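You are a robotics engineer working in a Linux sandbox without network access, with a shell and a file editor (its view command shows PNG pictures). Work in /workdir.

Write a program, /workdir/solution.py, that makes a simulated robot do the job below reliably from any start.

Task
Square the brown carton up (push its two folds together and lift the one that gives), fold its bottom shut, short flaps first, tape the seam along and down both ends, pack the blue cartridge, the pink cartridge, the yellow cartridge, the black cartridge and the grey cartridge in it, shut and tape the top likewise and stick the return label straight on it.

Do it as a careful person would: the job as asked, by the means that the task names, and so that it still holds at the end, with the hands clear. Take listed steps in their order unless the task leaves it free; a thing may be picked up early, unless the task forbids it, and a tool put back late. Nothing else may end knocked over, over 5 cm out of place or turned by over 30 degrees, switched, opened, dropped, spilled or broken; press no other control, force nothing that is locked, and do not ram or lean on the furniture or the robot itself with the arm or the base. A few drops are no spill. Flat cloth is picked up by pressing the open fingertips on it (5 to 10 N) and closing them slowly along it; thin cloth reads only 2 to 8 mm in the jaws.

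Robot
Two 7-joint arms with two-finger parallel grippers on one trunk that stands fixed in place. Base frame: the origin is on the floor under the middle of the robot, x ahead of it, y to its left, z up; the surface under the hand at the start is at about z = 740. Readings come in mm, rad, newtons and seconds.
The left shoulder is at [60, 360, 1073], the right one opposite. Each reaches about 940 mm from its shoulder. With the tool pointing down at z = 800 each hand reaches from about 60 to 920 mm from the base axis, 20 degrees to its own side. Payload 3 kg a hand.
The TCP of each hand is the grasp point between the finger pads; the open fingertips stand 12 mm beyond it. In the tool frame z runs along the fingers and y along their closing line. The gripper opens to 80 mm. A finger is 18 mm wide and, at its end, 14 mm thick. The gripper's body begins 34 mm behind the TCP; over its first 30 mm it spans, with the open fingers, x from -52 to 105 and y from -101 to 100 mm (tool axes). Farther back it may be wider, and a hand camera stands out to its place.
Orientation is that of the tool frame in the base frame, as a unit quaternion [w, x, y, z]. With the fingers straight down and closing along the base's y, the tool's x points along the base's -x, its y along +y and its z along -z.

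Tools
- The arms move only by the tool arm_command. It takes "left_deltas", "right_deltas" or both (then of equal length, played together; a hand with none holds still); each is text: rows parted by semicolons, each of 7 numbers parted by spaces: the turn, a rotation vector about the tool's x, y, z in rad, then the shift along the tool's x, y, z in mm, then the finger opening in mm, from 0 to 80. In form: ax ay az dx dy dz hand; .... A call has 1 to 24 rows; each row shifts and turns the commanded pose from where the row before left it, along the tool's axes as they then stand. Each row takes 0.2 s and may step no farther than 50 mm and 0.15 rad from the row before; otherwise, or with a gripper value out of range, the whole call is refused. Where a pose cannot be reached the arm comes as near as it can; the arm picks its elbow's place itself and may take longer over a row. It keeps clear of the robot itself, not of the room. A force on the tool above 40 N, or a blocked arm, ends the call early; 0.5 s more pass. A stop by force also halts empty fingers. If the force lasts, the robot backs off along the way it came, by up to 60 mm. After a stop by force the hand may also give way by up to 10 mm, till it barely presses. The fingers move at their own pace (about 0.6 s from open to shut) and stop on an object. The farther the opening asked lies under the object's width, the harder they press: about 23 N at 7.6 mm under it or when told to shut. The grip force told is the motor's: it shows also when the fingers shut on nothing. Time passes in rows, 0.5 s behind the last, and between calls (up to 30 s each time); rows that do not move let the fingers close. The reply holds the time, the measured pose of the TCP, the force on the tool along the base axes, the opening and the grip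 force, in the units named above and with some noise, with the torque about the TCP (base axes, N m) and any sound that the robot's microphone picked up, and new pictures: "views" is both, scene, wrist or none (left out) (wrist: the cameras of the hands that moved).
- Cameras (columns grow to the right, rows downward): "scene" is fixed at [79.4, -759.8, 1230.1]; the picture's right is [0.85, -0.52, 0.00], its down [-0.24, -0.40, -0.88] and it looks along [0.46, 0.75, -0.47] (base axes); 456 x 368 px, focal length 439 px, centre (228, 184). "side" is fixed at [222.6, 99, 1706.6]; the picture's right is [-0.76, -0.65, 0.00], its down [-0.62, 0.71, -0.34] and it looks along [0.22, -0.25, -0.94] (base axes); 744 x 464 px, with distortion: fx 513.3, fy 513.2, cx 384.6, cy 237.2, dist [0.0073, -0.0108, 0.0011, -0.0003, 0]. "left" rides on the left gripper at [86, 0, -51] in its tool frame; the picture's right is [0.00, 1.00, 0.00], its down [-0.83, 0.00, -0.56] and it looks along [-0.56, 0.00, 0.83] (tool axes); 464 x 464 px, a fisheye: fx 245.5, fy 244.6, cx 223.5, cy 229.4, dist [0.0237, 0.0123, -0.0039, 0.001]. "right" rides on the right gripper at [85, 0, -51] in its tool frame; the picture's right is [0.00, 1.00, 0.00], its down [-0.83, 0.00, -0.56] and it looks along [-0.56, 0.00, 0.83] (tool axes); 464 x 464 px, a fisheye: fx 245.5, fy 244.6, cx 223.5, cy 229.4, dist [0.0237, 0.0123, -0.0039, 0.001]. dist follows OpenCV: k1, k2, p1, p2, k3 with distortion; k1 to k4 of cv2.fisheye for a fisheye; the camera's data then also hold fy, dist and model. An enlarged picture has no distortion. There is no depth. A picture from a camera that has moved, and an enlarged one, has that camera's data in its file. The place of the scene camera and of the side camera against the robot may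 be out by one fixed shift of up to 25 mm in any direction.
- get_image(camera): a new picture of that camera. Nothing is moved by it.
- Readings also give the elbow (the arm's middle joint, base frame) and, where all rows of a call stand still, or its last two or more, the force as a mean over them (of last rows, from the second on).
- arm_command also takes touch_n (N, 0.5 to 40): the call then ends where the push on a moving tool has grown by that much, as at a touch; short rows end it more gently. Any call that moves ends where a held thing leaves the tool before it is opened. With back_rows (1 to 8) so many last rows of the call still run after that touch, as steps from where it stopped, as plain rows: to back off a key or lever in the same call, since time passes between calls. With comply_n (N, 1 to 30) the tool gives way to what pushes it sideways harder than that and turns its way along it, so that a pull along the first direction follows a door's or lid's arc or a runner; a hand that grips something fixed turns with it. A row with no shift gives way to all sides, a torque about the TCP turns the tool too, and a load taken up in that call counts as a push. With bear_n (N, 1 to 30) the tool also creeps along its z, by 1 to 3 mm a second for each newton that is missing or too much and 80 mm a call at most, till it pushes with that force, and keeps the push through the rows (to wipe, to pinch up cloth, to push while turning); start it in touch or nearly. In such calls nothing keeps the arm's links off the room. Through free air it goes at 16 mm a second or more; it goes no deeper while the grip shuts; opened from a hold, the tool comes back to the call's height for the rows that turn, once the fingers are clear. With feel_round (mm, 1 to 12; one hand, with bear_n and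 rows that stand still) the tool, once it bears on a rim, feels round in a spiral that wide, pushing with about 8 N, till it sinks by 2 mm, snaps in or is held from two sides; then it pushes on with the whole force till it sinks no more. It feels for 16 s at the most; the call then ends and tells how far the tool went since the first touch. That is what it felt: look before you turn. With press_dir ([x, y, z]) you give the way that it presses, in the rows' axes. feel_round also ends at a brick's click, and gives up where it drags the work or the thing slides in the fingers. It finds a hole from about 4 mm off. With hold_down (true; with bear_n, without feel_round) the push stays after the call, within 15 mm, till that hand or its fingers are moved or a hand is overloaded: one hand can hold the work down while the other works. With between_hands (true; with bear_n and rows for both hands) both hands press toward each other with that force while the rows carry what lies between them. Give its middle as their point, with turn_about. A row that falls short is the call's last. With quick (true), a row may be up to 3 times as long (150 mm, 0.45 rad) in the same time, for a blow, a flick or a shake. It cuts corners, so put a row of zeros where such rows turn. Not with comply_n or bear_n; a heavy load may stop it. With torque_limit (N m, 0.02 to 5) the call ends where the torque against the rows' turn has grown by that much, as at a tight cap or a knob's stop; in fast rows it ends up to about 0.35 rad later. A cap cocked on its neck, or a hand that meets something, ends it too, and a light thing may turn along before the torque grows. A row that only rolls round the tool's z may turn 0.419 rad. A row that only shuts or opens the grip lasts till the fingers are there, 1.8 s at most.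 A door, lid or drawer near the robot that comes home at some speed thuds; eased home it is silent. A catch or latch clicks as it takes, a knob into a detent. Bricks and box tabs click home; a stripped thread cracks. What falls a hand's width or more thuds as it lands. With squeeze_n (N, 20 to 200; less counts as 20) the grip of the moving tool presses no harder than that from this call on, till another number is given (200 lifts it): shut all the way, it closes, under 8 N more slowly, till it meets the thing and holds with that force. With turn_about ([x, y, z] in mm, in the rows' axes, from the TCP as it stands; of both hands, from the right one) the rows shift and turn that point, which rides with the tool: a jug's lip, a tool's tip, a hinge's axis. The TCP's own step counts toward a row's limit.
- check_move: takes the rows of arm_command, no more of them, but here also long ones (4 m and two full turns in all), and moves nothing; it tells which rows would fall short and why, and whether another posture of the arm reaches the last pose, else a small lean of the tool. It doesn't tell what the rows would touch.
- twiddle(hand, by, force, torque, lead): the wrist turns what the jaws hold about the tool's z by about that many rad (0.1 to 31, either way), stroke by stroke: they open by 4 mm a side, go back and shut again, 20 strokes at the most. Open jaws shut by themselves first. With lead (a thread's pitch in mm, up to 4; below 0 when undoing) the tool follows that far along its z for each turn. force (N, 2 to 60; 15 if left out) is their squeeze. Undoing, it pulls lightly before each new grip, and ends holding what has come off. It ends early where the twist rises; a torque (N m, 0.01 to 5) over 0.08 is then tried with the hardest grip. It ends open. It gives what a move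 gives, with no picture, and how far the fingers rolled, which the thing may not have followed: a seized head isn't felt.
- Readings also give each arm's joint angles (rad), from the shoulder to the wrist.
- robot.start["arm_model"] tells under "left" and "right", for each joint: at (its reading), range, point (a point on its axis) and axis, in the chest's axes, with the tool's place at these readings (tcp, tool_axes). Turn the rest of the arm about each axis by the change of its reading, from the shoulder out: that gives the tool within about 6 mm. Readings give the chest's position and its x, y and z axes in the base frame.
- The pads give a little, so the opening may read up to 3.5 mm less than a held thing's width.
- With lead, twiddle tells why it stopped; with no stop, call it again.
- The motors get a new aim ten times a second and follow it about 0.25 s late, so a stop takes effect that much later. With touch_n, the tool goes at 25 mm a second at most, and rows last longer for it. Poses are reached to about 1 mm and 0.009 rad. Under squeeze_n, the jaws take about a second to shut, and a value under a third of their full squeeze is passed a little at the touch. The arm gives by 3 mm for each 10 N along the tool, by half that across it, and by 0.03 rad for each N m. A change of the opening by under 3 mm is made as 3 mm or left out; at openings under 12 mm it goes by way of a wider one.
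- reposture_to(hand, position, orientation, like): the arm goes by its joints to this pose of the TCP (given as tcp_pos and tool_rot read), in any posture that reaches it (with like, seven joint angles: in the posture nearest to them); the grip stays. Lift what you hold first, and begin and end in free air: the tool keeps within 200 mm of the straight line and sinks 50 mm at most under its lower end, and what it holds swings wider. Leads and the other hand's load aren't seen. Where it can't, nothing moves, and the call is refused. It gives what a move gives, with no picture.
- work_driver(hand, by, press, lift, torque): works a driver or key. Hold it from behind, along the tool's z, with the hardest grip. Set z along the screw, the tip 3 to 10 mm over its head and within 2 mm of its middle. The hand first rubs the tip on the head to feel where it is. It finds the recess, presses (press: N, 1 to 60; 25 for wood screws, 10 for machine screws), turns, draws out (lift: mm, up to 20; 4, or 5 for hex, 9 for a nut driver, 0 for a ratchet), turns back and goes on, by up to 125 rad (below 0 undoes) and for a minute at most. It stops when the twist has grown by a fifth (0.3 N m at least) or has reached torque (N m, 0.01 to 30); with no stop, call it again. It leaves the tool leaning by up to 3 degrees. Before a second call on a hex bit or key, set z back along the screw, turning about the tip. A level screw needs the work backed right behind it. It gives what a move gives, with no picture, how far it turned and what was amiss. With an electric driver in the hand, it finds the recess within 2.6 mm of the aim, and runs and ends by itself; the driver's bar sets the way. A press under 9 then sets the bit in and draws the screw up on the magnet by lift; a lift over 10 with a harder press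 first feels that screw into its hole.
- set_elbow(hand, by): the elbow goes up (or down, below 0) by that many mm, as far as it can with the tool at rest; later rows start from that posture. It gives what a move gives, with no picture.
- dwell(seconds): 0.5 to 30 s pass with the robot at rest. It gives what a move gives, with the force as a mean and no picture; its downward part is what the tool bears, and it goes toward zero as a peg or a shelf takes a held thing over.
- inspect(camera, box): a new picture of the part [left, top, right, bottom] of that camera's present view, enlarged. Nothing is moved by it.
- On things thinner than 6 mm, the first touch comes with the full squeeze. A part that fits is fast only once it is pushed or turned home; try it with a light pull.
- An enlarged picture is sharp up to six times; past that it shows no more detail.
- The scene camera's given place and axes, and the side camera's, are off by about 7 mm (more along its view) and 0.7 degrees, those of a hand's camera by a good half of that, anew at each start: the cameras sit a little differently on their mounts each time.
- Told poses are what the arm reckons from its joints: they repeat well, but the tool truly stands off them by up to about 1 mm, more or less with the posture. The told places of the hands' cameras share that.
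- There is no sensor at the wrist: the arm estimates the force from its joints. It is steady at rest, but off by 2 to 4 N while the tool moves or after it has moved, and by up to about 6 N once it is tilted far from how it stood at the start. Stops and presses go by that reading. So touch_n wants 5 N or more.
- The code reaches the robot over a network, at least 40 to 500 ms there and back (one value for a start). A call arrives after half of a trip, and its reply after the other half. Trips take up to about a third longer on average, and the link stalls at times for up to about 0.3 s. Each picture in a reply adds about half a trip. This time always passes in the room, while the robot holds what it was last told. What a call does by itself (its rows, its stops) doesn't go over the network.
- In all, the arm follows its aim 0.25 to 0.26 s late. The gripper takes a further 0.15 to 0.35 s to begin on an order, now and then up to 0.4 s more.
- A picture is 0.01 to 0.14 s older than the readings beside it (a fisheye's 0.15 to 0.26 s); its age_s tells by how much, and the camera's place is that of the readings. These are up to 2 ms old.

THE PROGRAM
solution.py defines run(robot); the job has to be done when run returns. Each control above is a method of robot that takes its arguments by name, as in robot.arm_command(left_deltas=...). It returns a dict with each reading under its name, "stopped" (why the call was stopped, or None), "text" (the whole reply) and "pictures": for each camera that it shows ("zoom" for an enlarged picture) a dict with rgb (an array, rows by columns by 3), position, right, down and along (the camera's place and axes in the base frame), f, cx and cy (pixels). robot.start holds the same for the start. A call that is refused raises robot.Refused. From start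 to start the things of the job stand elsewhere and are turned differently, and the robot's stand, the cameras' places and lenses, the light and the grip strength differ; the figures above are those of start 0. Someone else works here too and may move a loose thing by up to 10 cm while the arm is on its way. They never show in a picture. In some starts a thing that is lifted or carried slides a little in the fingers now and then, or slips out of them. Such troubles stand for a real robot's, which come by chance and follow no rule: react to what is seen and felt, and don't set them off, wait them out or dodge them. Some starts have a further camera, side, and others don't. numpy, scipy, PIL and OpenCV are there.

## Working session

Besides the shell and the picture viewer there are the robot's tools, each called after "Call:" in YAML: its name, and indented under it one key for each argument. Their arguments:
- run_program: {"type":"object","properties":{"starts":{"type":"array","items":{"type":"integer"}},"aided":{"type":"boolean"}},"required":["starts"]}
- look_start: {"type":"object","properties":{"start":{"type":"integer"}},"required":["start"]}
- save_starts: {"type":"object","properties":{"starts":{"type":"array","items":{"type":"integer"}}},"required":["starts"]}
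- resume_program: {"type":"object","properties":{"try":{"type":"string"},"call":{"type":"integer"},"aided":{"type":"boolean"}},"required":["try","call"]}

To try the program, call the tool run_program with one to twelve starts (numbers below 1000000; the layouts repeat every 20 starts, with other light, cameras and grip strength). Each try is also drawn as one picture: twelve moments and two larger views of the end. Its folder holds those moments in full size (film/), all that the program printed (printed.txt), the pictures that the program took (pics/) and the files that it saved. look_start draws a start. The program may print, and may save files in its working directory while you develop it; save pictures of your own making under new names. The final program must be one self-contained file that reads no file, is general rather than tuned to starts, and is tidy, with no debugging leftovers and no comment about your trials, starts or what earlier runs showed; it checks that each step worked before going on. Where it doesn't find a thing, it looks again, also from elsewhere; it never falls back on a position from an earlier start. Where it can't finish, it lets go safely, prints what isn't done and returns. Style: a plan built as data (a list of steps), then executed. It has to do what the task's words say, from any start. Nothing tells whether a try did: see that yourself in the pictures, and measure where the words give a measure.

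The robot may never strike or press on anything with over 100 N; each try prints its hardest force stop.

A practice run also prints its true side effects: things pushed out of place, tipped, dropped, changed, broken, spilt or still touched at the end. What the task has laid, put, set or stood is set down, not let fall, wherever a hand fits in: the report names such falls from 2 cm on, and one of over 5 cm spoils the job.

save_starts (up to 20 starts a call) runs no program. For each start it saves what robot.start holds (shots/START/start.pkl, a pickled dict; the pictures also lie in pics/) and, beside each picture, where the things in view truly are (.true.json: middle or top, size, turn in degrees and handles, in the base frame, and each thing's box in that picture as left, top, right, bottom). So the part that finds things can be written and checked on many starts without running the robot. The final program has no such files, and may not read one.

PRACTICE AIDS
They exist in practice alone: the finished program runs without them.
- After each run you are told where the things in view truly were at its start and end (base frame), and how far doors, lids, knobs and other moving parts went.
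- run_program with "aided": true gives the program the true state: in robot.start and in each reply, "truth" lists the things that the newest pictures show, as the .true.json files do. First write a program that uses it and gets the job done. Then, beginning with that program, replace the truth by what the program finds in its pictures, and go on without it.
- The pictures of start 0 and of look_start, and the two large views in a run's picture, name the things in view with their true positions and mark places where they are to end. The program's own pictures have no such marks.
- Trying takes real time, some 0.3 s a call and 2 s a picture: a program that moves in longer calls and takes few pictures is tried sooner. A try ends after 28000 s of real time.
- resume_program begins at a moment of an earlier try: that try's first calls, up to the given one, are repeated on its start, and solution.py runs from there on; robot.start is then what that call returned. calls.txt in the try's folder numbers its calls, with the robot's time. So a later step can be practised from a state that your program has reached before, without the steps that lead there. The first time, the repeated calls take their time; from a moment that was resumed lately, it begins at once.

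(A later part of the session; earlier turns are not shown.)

View /workdir/v/m.png

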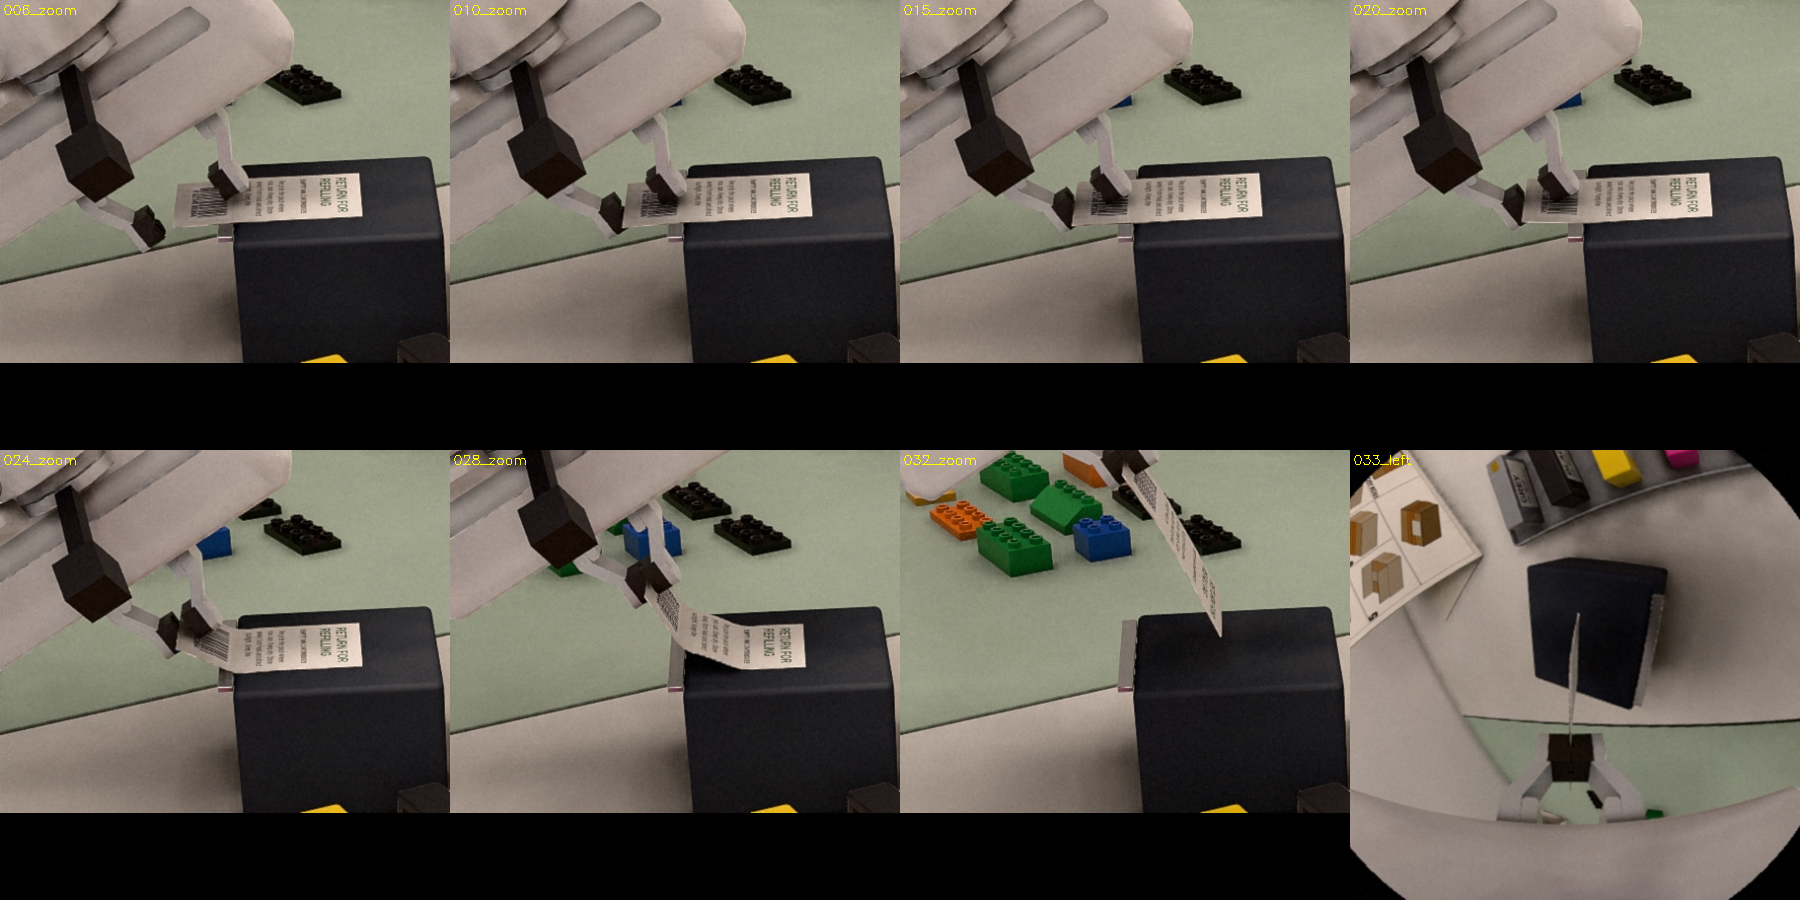

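```bash
cd /workdir && ls
```

```text
bev.py
bik.py
exp1.py
exp10.py
exp11.py
exp12.py
exp13.py
exp14.py
exp15.py
exp16.py
exp17.py
exp18.py
exp19.py
exp2.py
exp20.py
exp21.py
exp22.py
exp23.py
exp24.py
exp25.py
exp26.py
exp27.py
exp28.py
exp3.py
exp4.py
exp5.py
exp6.py
exp7.py
exp8.py
exp9.py
g.py
k2.py
kin.py
last.sh
lib0.py
lz.sh
mont.py
pics
runs
shots
solution.py
start0
sv.py
t.py
tri.py
v
```

```bash
cd /workdir && cat lib0.py
```

```text
import numpy as np, cv2, json
from scipy.spatial.transform import Rotation as Rot
np.set_printoptions(precision=1,suppress=True,linewidth=200)
D2R=np.pi/180
Z=np.array([0,0,1.])
def quat_R(q): return Rot.from_quat([q[1],q[2],q[3],q[0]]).as_matrix()
def Rax(ax,a): return Rot.from_rotvec(np.asarray(ax,float)/np.linalg.norm(ax)*a*D2R).as_matrix()
DOWN=np.diag([-1.,1,-1])
def unit(v): v=np.asarray(v,float); return v/np.linalg.norm(v)
def frame(z,y=None,x=None):
    z=unit(z)
    if y is None: y=np.cross(z,x)
    y=np.asarray(y,float); y=unit(y-z*(y@z))
    return np.column_stack([np.cross(y,z),y,z])
HANDS=('left','right')
class Bot:
    def __init__(s,robot):
        s.r=robot; s.last=robot.start; s.cmd={}; s.grip={}; s.verbose=True
        for h in HANDS:
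            s.cmd[h]=s.pose(h); s.grip[h]=80. if s.last[h+'_grip_width']>79 else 0.
    def pose(s,h): return np.array(s.last[h+'_tcp_pos'],float),quat_R(s.last[h+'_tool_rot'])
    def F(s,h): return np.array(s.last[h+'_wrist_force'])
    def T(s,h): return np.array(s.last[h+'_ft_torque'])
    def path(s,ways,step=40,rs=0.14,views='none',hold=0,**kw):
        """ways: {hand:[(p,R,g),...]} equal lengths"""
        cur={h:(*s.cmd[h],s.grip[h]) for h in ways}; rows={h:[] for h in ways}; poses={h:[] for h in ways}
        for k in range(len(next(iter(ways.values())))):
            nxt={}; n=1
            for h in ways:
                w=list(ways[h][k])+[None]*3
                nxt[h]=tuple(cur[h][i] if w[i] is None else np.array(w[i],float) for i in range(3))
                rv=Rot.from_matrix(cur[h][1].T@nxt[h][1]).as_rotvec()
                n=int(max(n,np.ceil(np.linalg.norm(nxt[h][0]-cur[h][0])/step),np.ceil(np.linalg.norm(rv)/rs)))
            for h in ways:
                p0,Rc,_=cur[h]; p,R,g=nxt[h]; rv=Rot.from_matrix(Rc.T@R).as_rotvec()
                for i in range(n):
                    rows[h].append(' '.join('%.5f'%v for v in [*rv/n,*(Rc.T@(p-p0)/n),g])); Rc=Rc@Rot.from_rotvec(rv/n).as_matrix()
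            cur=nxt
        for h in ways: rows[h]+=['0 0 0 0 0 0 %.1f'%cur[h][2]]*hold
        n=len(rows[h])
        for i in range(0,n,24):
            s.last=s.r.arm_command(**{h+'_deltas':';'.join(rows[h][i:i+24]) for h in ways},views=views if i+24>=n else 'none',**kw)
            if s.last['stopped']: break
        for h in ways:
            s.grip[h]=float(cur[h][2]); p,R=s.pose(h)
            e=p-cur[h][0]; er=Rot.from_matrix(R@cur[h][1].T).as_rotvec()/D2R
            off=np.linalg.norm(e)>12 or np.linalg.norm(er)>6
            s.cmd[h]=(p,R) if s.last['stopped'] or off or 'bear_n' in kw else cur[h][:2]
            if s.verbose or off or s.last['stopped']: print(h[0],p,'e',e,*(['er',er] if np.abs(er).max()>0.8 else []),'F',s.F(h),*(['T',np.round(s.T(h),2).tolist()] if s.verbose==2 else []),'g',s.last[h+'_grip_width'],s.last['stopped'] or '')
        return s.last
    def go(s,h,p=None,R=None,g=None,**kw): return s.path({h:[(p,R,g)]},**kw)
    def by(s,h,d,**kw): return s.go(h,s.cmd[h][0]+np.array(d,float),**kw)
    def truth(s,cam='side'):
        r=s.r.get_image(camera=cam); s.things={t['name'].replace('brown carton ',''):t for t in r['truth']}
        c=s.things.get('brown carton',{})
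        print('  T',c.get('centre'),c.get('yaw'),c.get('tilt'),{''.join(w[:2] if i==0 else w[0] for i,w in enumerate(n.split())):t['now'] for n,t in s.things.items() if 'now' in t})
        return s.things
CAM_P=np.array([85.,0,-51]); CAM_R=np.column_stack([[0,1,0],[-0.8264,0,-0.563],[-0.563,0,0.8264]])
def cam_pose(c,target,right):
    a=np.array(target,float)-c; a/=np.linalg.norm(a); r=np.array(right,float); r-=a*(r@a); r/=np.linalg.norm(r)
    Rc=np.column_stack([r,np.cross(a,r),a]); R=Rc@CAM_R.T
    R=Rot.from_matrix(R).as_matrix()
    return np.array(c,float)-R@CAM_P,R
def zoom(robot,cam,z,cx=223.5,cy=229.4):
    h=232/z
    return robot.inspect(camera=cam,box=[int(cx-h),int(cy-h),int(cx+h),int(cy+h)])
def look_at(robot,cam,P,z):
    c=robot.get_image(camera=cam)['pictures'][cam]; H,W=c['rgb'].shape[:2]
    d=P-c['position']; x,y,zz=d@c['right'],d@c['down'],d@c['along']
    t=(np.arctan2(np.hypot(x,y),zz)/np.hypot(x,y) if cam in HANDS else 1/zz)*c['f']
    w,h=W/2/z,H/2/z; cx,cy=np.clip(c['cx']+x*t,w,W-w),np.clip(c['cy']+y*t,h,H-h)
    return robot.inspect(camera=cam,box=[int(cx-w),int(cy-h),int(cx+w),int(cy+h)])
def tip(p,R,x=0,y=0,z=12): return p-R@np.array([x,y,z])
def tr(robot,b=None,cams=('scene',),which=''):
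    th={}
    for c in cams: th.update({t['name'].replace('brown carton ',''):t for t in robot.get_image(camera=c)['truth']})
    c=th.get('brown carton',{})
    ab=lambda n:''.join(w[:2] if i==0 else w[0] for i,w in enumerate(n.split()))
    print(*([b.F('left'),b.F('right')] if b else []),c.get('centre'),c.get('yaw'),c.get('tilt'),' '.join('%s=%.1f'%(ab(n),t['now']) for n,t in sorted(th.items()) if 'now' in t and (n in('right wall','left wall') or 'flap' in n and (which in n or abs(t['now'])>2))))
    return th
def hz(a): return np.array([np.cos(a*D2R),np.sin(a*D2R),0])
def chk(b,h,seq):
    p0,R0=b.cmd[h]; rows=[]
    for p,R in seq:
        rows.append(' '.join('%.5f'%v for v in [*Rot.from_matrix(R0.T@R).as_rotvec(),*(R0.T@(p-p0)),b.grip[h]])); p0,R0=p,R
    return b.r.check_move(**{h+'_deltas':';'.join(rows)})
class Arm:
    def __init__(s,m,chest):
        s.at=np.array(m['at']); s.pt=np.array(m['point'])+chest; s.ax=np.array([unit(a) for a in m['axis']])
        s.tcp=np.array(m['tcp'])+chest; s.R=np.array(m['tool_axes']).T; s.lo,s.hi=np.array(m['range']).T
    def fk(s,q):
        R,t,pts,axs=np.eye(3),np.zeros(3),[],[]
        for pt,ax,Ri in zip(s.pt,s.ax,Rot.from_rotvec(s.ax*(q-s.at)[:,None]).as_matrix()):
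            pts.append(R@pt+t); axs.append(R@ax); t=t+R@(pt-Ri@pt); R=R@Ri
        return R@s.tcp+t,R@s.R,np.array(pts),np.array(axs)
    def cost(s,q):
        near=np.maximum(0,.6-(q-s.lo))-np.maximum(0,.6-(s.hi-q)); g=-6*near; g[2]+=q[2]*.6
        return 3*near@near+.3*q[2]**2,g
    def ik(s,p,R,q,it=40):
        for k in range(it):
            P,RR,pts,axs=s.fk(q); e=np.r_[(p-P)/300,Rot.from_matrix(R@RR.T).as_rotvec()]
            J=np.vstack([np.cross(axs,P-pts).T/300,axs.T]); Ji=J.T@np.linalg.inv(J@J.T+1e-3*np.eye(6))
            dq=Ji@e-(k<it-5)*.25*(np.eye(7)-Ji@J)@s.cost(q)[1]
            q=np.clip(q+dq*min(1,.4/(np.abs(dq).max()+1e-9)),s.lo+.02,s.hi-.02)
        return q,s.cost(q)[0]+100*np.linalg.norm(e)
    def posture(s,poses):
        p,R=poses[0]; wv=p-200*R[:,2]-s.pt[0]; best=[]
        for q7 in (-2.6,-.8,1.):
            q0,c=s.ik(p,R,np.array([np.arctan2(wv[1],wv[0])*s.ax[0,2],.3,0,2,0,1,q7])); q=q0
            for pp,RR in poses[1:]: q,c2=s.ik(pp,RR,q,20); c=max(c,c2)
            best.append((c,q7,q0))
        c,_,q=min(best); return q,c
def R_quat(R): return np.roll(Rot.from_matrix(R).as_quat(),1).tolist()
def repose(b,h,p,R,then=()):
    m=b.r.start.get('arm_model') or ARM
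    q,c=Arm(m[h],np.array([0,0,1073.])).posture([(p,R),*then])
    b.last=b.r.reposture_to(hand=h,position=[float(v) for v in p],orientation=R_quat(R),like=q.tolist())
    b.cmd[h]=b.pose(h); print('repose',h,'cost %.2f'%c,np.round(q,2).tolist(),b.last[h+'_joint angles'],'e',b.cmd[h][0]-p,b.last['stopped'] or '')
ARM={'left': {'at': [0.0651, 0.08447, 0.04468, 2.02615, -0.00419, 1.03062, 0.11188], 'range': [[-2.86234, 2.86234], [-1.72788, 1.72788], [-2.86234, 2.86234], [0.10472, 3.03687], [-2.86234, 2.86234], [-0.57596, 3.12414], [-3.64774, 2.07694]], 'point': [[60.0, 360.0, 0.0], [60.0, 360.0, 0.0], [86.6, 358.3, 314.9], [168.3, 349.3, 307.9], [537.9, 308.1, 181.3], [537.9, 308.1, 181.3], [625.3, 298.3, 74.4]], 'axis': [[0.0, 0.0, -1.0], [0.065, 0.9979, 0.0], [-0.0842, 0.0055, -0.9964], [0.1093, 0.994, -0.0038], [-0.8525, 0.0957, 0.5139], [0.1115, 0.9938, -0.0001], [-0.0004, 0.0002, 1.0]], 'slides': [False, False, False, False, False, False, False], 'tcp': [625.4, 298.3, -25.6], 'tool_axes': [[-1.0, -0.0001, -0.0004], [-0.0001, 1.0, -0.0002], [0.0004, -0.0002, -1.0]]}, 'right': {'at': [0.18117, -0.12601, 0.10821, 2.2246, 0.01588, 1.04249, 0.28013], 'range': [[-2.86234, 2.86234], [-1.72788, 1.72788], [-2.86234, 2.86234], [0.10472, 3.03687], [-2.86234, 2.86234], [-0.57596, 3.12414], [-3.64774, 2.07694]], 'point': [[60.0, -360.0, 0.0], [60.0, -360.0, 0.0], [20.9, -367.2, 313.5], [99.4, -343.7, 323.8], [457.6, -239.1, 201.4], [457.6, -239.1, 201.4], [542.1, -214.8, 94.4]], 'axis': [[0.0, 0.0, 1.0], [-0.1801, 0.9837, 0.0], [-0.1236, -0.0226, 0.9921], [-0.2845, 0.9586, -0.0136], [0.8298, 0.2391, -0.5043], [-0.2768, 0.9609, 0.0001], [-0.0003, 0.0001, -1.0]], 'slides': [False, False, False, False, False, False, False], 'tcp': [542.1, -214.8, -5.6], 'tool_axes': [[-1.0, -0.0003,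 0.0003], [-0.0003, 1.0, 0.0001], [-0.0003, 0.0001, -1.0]]}}
```

```bash
cd /workdir && for n in 8 9 10 11 12 13; do echo "#### exp$n"; cat exp$n.py; done
```

```text
#### exp8
def run(robot):
    b=Bot(robot); b.grip={'left':50.,'right':16.}
    a=-102*D2R; u=np.array([np.cos(a),np.sin(a),0]); w=np.cross(Z,u)
    O=np.array([429,-260,740.]); P=lambda uu,ww,z:O+u*uu+w*ww+Z*z
    g=16; e=60*D2R
    RV=frame(-(u*np.cos(e)+Z*np.sin(e)),x=-w); up=np.sign(RV[:,1]@(-u))
    def V(th,pre):
        t=th*D2R; r=150-pre
        uc=110+r*np.cos(t)+3.5/np.tan(t/2); zc=7+r*np.sin(t)
        d=g/np.sin(e) if th<60 else g*np.sin(e)+g*np.cos(e)/np.tan(t)
        return tip(P(uc-d,0,zc),RV,0,up*g/2,12),RV,g
    b.verbose=False
    for seq in ([(90,4),(100,3),(110,2)],[(120,1),(130,0)],[(120,1),(110,2)],[(100,3),(90,4)]):
        b.path({'right':[V(*x) for x in seq]},step=5,hold=2); th=tr(robot,b,which='x')
    R=frame(w*np.cos(5*D2R)-Z*np.sin(5*D2R),x=-u)
    b.verbose=True
    b.go('left',P(-120,-200,300),R,40)
    b.go('left',P(-30,-170,156))
    b.go('left',P(-30,-114,155),step=10); b.go('left',g=0,hold=4); tr(robot,b,which='x')
    b.by('right',Z*15,step=2); b.by('right',Z*100+u*200); tr(robot,b,which='x')
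    ways=[]
    for ph in np.arange(0,91,7.5):
        c,s=np.cos(ph*D2R),np.sin(ph*D2R)
        ways.append((P(-30-40*ph/90,-114+184*(1-c),10+240*s+150*c),frame(w*c-Z*s,x=-u)))
    b.path({'left':ways},step=25,rs=0.1); tr(robot,b,which='x')
    b.by('left',-Z*20,step=3,touch_n=6); tr(robot,b,which='x')
    b.go('left',g=30,hold=3); b.by('left',Z*80); tr(robot,b,cams=('scene','side','left'),which='x')
#### exp9
def run(robot):
    b=Bot(robot); b.grip={'left':30.,'right':16.}
    a=-102*D2R; u=np.array([np.cos(a),np.sin(a),0]); w=np.cross(Z,u)
    C=np.array([436,-200.5,913.]); th=82.2*D2R
    e=w*np.sin(th)+u*np.cos(th); n=np.cross(e,Z)
    print(n@u)
    tl=25*D2R
    def pose(s,al,rho=55,back=0):
        al*=D2R; inw=-s*n
        R=frame(-Z*np.cos(tl)+inw*np.sin(tl),x=-e); sy=np.sign(R[:,1]@inw)
        H=C+s*u*110
        d=inw*np.sin(al)+Z*np.cos(al); o=-inw*np.cos(al)+Z*np.sin(al)
        p=tip(H+d*rho+o*(3.5+back),R,0,sy*54,12)
        pen=min(0,(p+R@np.array([0,sy*40,12])-H)@o-3.5-back)
        return p-o*pen,R,80
    both=lambda seq,**k:{'left':[pose(-1,*x) for x in seq],'right':[pose(1,*x) for x in seq]}
    b.verbose=False
    ww=both([(0,55,25)])
    b.path({h:[(ww[h][0][0]+Z*110,*ww[h][0][1:])] for h in ww}); b.path(ww,step=25)
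    last=0
    for mx,back in ((45,15),(70,30),(90,45),(105,55),(120,65)):
        b.path(both([(t,) for t in np.arange(last,mx,7.5)]+[(mx,)]),step=8,hold=2); tr(robot,b,which='t bottom')
        if b.last['stopped']: break
        b.path(both([(t,) for t in np.arange(mx,back,-7.5)]),step=10,hold=2); tr(robot,b,which='t bottom')
        last=back
#### exp10
def run(robot):
    b=Bot(robot); b.grip={'left':80.,'right':80.}
    a=-99*D2R; u=np.array([np.cos(a),np.sin(a),0]); w=np.cross(Z,u)
    C=np.array([436,-201,913.]); th=87.2*D2R
    e=w*np.sin(th)+u*np.cos(th); n=np.cross(e,Z)
    print(n@u)
    tl=25*D2R
    def pose(s,al,rho=55,back=0):
        al*=D2R; inw=-s*n
        R=frame(-Z*np.cos(tl)+inw*np.sin(tl),x=-e); sy=np.sign(R[:,1]@inw)
        H=C+s*u*110
        d=inw*np.sin(al)+Z*np.cos(al); o=-inw*np.cos(al)+Z*np.sin(al)
        p=tip(H+d*rho+o*(3.5+back),R,0,sy*54,12)
        pen=min(0,(p+R@np.array([0,sy*40,12])-H)@o-3.5-back)
        return p-o*pen,R,80
    both=lambda seq,**k:{'left':[pose(-1,*x) for x in seq],'right':[pose(1,*x) for x in seq]}
    b.verbose=False
    b.path(both([(t,) for t in (60,52,45,37,30)]),step=10,hold=2); tr(robot,b,which='t bottom')
    for mx in (127,140):
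        b.path(both([(t,) for t in np.arange(37,mx,7.5)]+[(mx,)]),step=8,hold=2); tr(robot,b,which='t bottom')
        b.path(both([(t,) for t in np.arange(mx,29,-7.5)]),step=10,hold=2); tr(robot,b,which='t bottom')
#### exp11
def run(robot):
    b=Bot(robot); b.grip={'left':80.,'right':80.}
    a=-99*D2R; u=np.array([np.cos(a),np.sin(a),0]); w=np.cross(Z,u)
    C=np.array([435.5,-200.5,917.])
    tl=35*D2R
    def pose(s,al,rho=45,back=0):
        al*=D2R; inw=-s*w
        R=frame(-Z*np.cos(tl)+inw*np.sin(tl),x=s*u); sy=np.sign(R[:,1]@inw)
        H=C+s*w*75
        d=inw*np.sin(al)+Z*np.cos(al); o=-inw*np.cos(al)+Z*np.sin(al)
        p=tip(H+d*rho+o*(3.5+back),R,0,sy*54,12)
        pen=min(0,(p+R@np.array([0,sy*40,12])-H)@o-3.5-back)
        return p-o*pen,R,80
    both=lambda seq,**k:{'left':[pose(-1,*x) for x in seq],'right':[pose(1,*x) for x in seq]}
    b.verbose=False
    b.path({'left':[(b.cmd['left'][0]+Z*100-u*60,)],'right':[(b.cmd['right'][0]+Z*100+u*60,)]})
    ww=both([(0,45,25)])
    b.path({h:[(ww[h][0][0]+Z*110,*ww[h][0][1:])] for h in ww}); b.path(ww,step=25)
    last=0
    for mx in (20,35,60,80,92):
        b.path(both([(t,) for t in np.arange(last,mx,7.5)]+[(mx,)]),step=6,hold=2); tr(robot,b,which='t bottom')
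        if b.last['stopped']: break
        last=mx
    b.path(both([(t,) for t in np.arange(mx,15,-7.5)]),step=10,hold=2); tr(robot,b,which='t bottom')
#### exp12
def run(robot):
    b=Bot(robot); b.grip={'left':80.,'right':80.}
    a=-99*D2R; u=np.array([np.cos(a),np.sin(a),0]); w=np.cross(Z,u)
    C=np.array([436,-201,913.]); th=87.2*D2R
    e=w*np.sin(th)+u*np.cos(th); n=np.cross(e,Z)
    print(n@u)
    tl=25*D2R
    def pose(s,al,rho=42,back=0):
        al*=D2R; inw=-s*n
        R=frame(-Z*np.cos(tl)+inw*np.sin(tl),x=-e); sy=np.sign(R[:,1]@inw)
        H=C+s*u*110
        d=inw*np.sin(al)+Z*np.cos(al); o=-inw*np.cos(al)+Z*np.sin(al)
        p=tip(H+d*rho+o*(3.5+back),R,0,sy*54,12)
        pen=min(0,(p+R@np.array([0,sy*40,12])-H)@o-3.5-back)
        return p-o*pen,R,80
    both=lambda seq,**k:{'left':[pose(-1,*x) for x in seq],'right':[pose(1,*x) for x in seq]}
    b.verbose=False
    b.path(both([(40,)]),step=10)
    for mx in (135,143,152):
        b.path(both([(t,) for t in np.arange(60,mx,7.5)]+[(mx,)]),step=6,hold=2); tr(robot,b,which='t bottom')
        b.path(both([(t,) for t in np.arange(mx,50,-7.5)]),step=10,hold=2); tr(robot,b,which='t bottom')
#### exp13
def hz(a): return np.array([np.cos(a*D2R),np.sin(a*D2R),0])
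def run(robot):
    b=Bot(robot); b.grip={'left':80.,'right':80.}; b.verbose=False
    def ends(C,yaw,gap,dz=0):
        u=hz(yaw); out={}
        for h,s in(('left',-1),('right',1)):
            R=frame(-Z*np.cos(.26)-s*u*np.sin(.26),x=s*u)
            out[h]=(tip(np.array(C)+s*u*(113.5+gap)+Z*(dz-30),R,-8,0,11),R,60)
        return out
    P=lambda *a:{h:[x[h] for x in a] for h in HANDS}
    C=np.array([435.5,-202,921.]); C2=np.array([480,-180,921.])
    b.path({'left':[(b.cmd['left'][0]+Z*110,)],'right':[(b.cmd['right'][0]+Z*110,)]})
    b.path(P(ends(C,-101,20,130),ends(C,-101,20)))
    b.path(P(ends(C,-101,-2.5)),step=5,hold=2); tr(robot,b,which='bottom')
    b.path(P(*[ends(C+(C2-C)*t,-101-59*t,-2.5) for t in np.linspace(0,1,12)[1:]]),hold=2); tr(robot,b,which='bottom')
    b.path(P(ends(C2,-160,20)),step=5); th=tr(robot,b,which='bottom')
    b.path(P(ends(C2,-160,30,150)))
    a=hz(-10); g=np.array([421.6,-520,767])+42*a
    b.go('right',g+Z*250,frame(-Z,x=-a),60)
    th=tr(robot,b,('scene','side'),which='bottom')
    for n,t in th.items():
        if 'cartr' not in n: print(n,{k:v for k,v in t.items() if k in('centre','pivot','now','yaw','top')})
```

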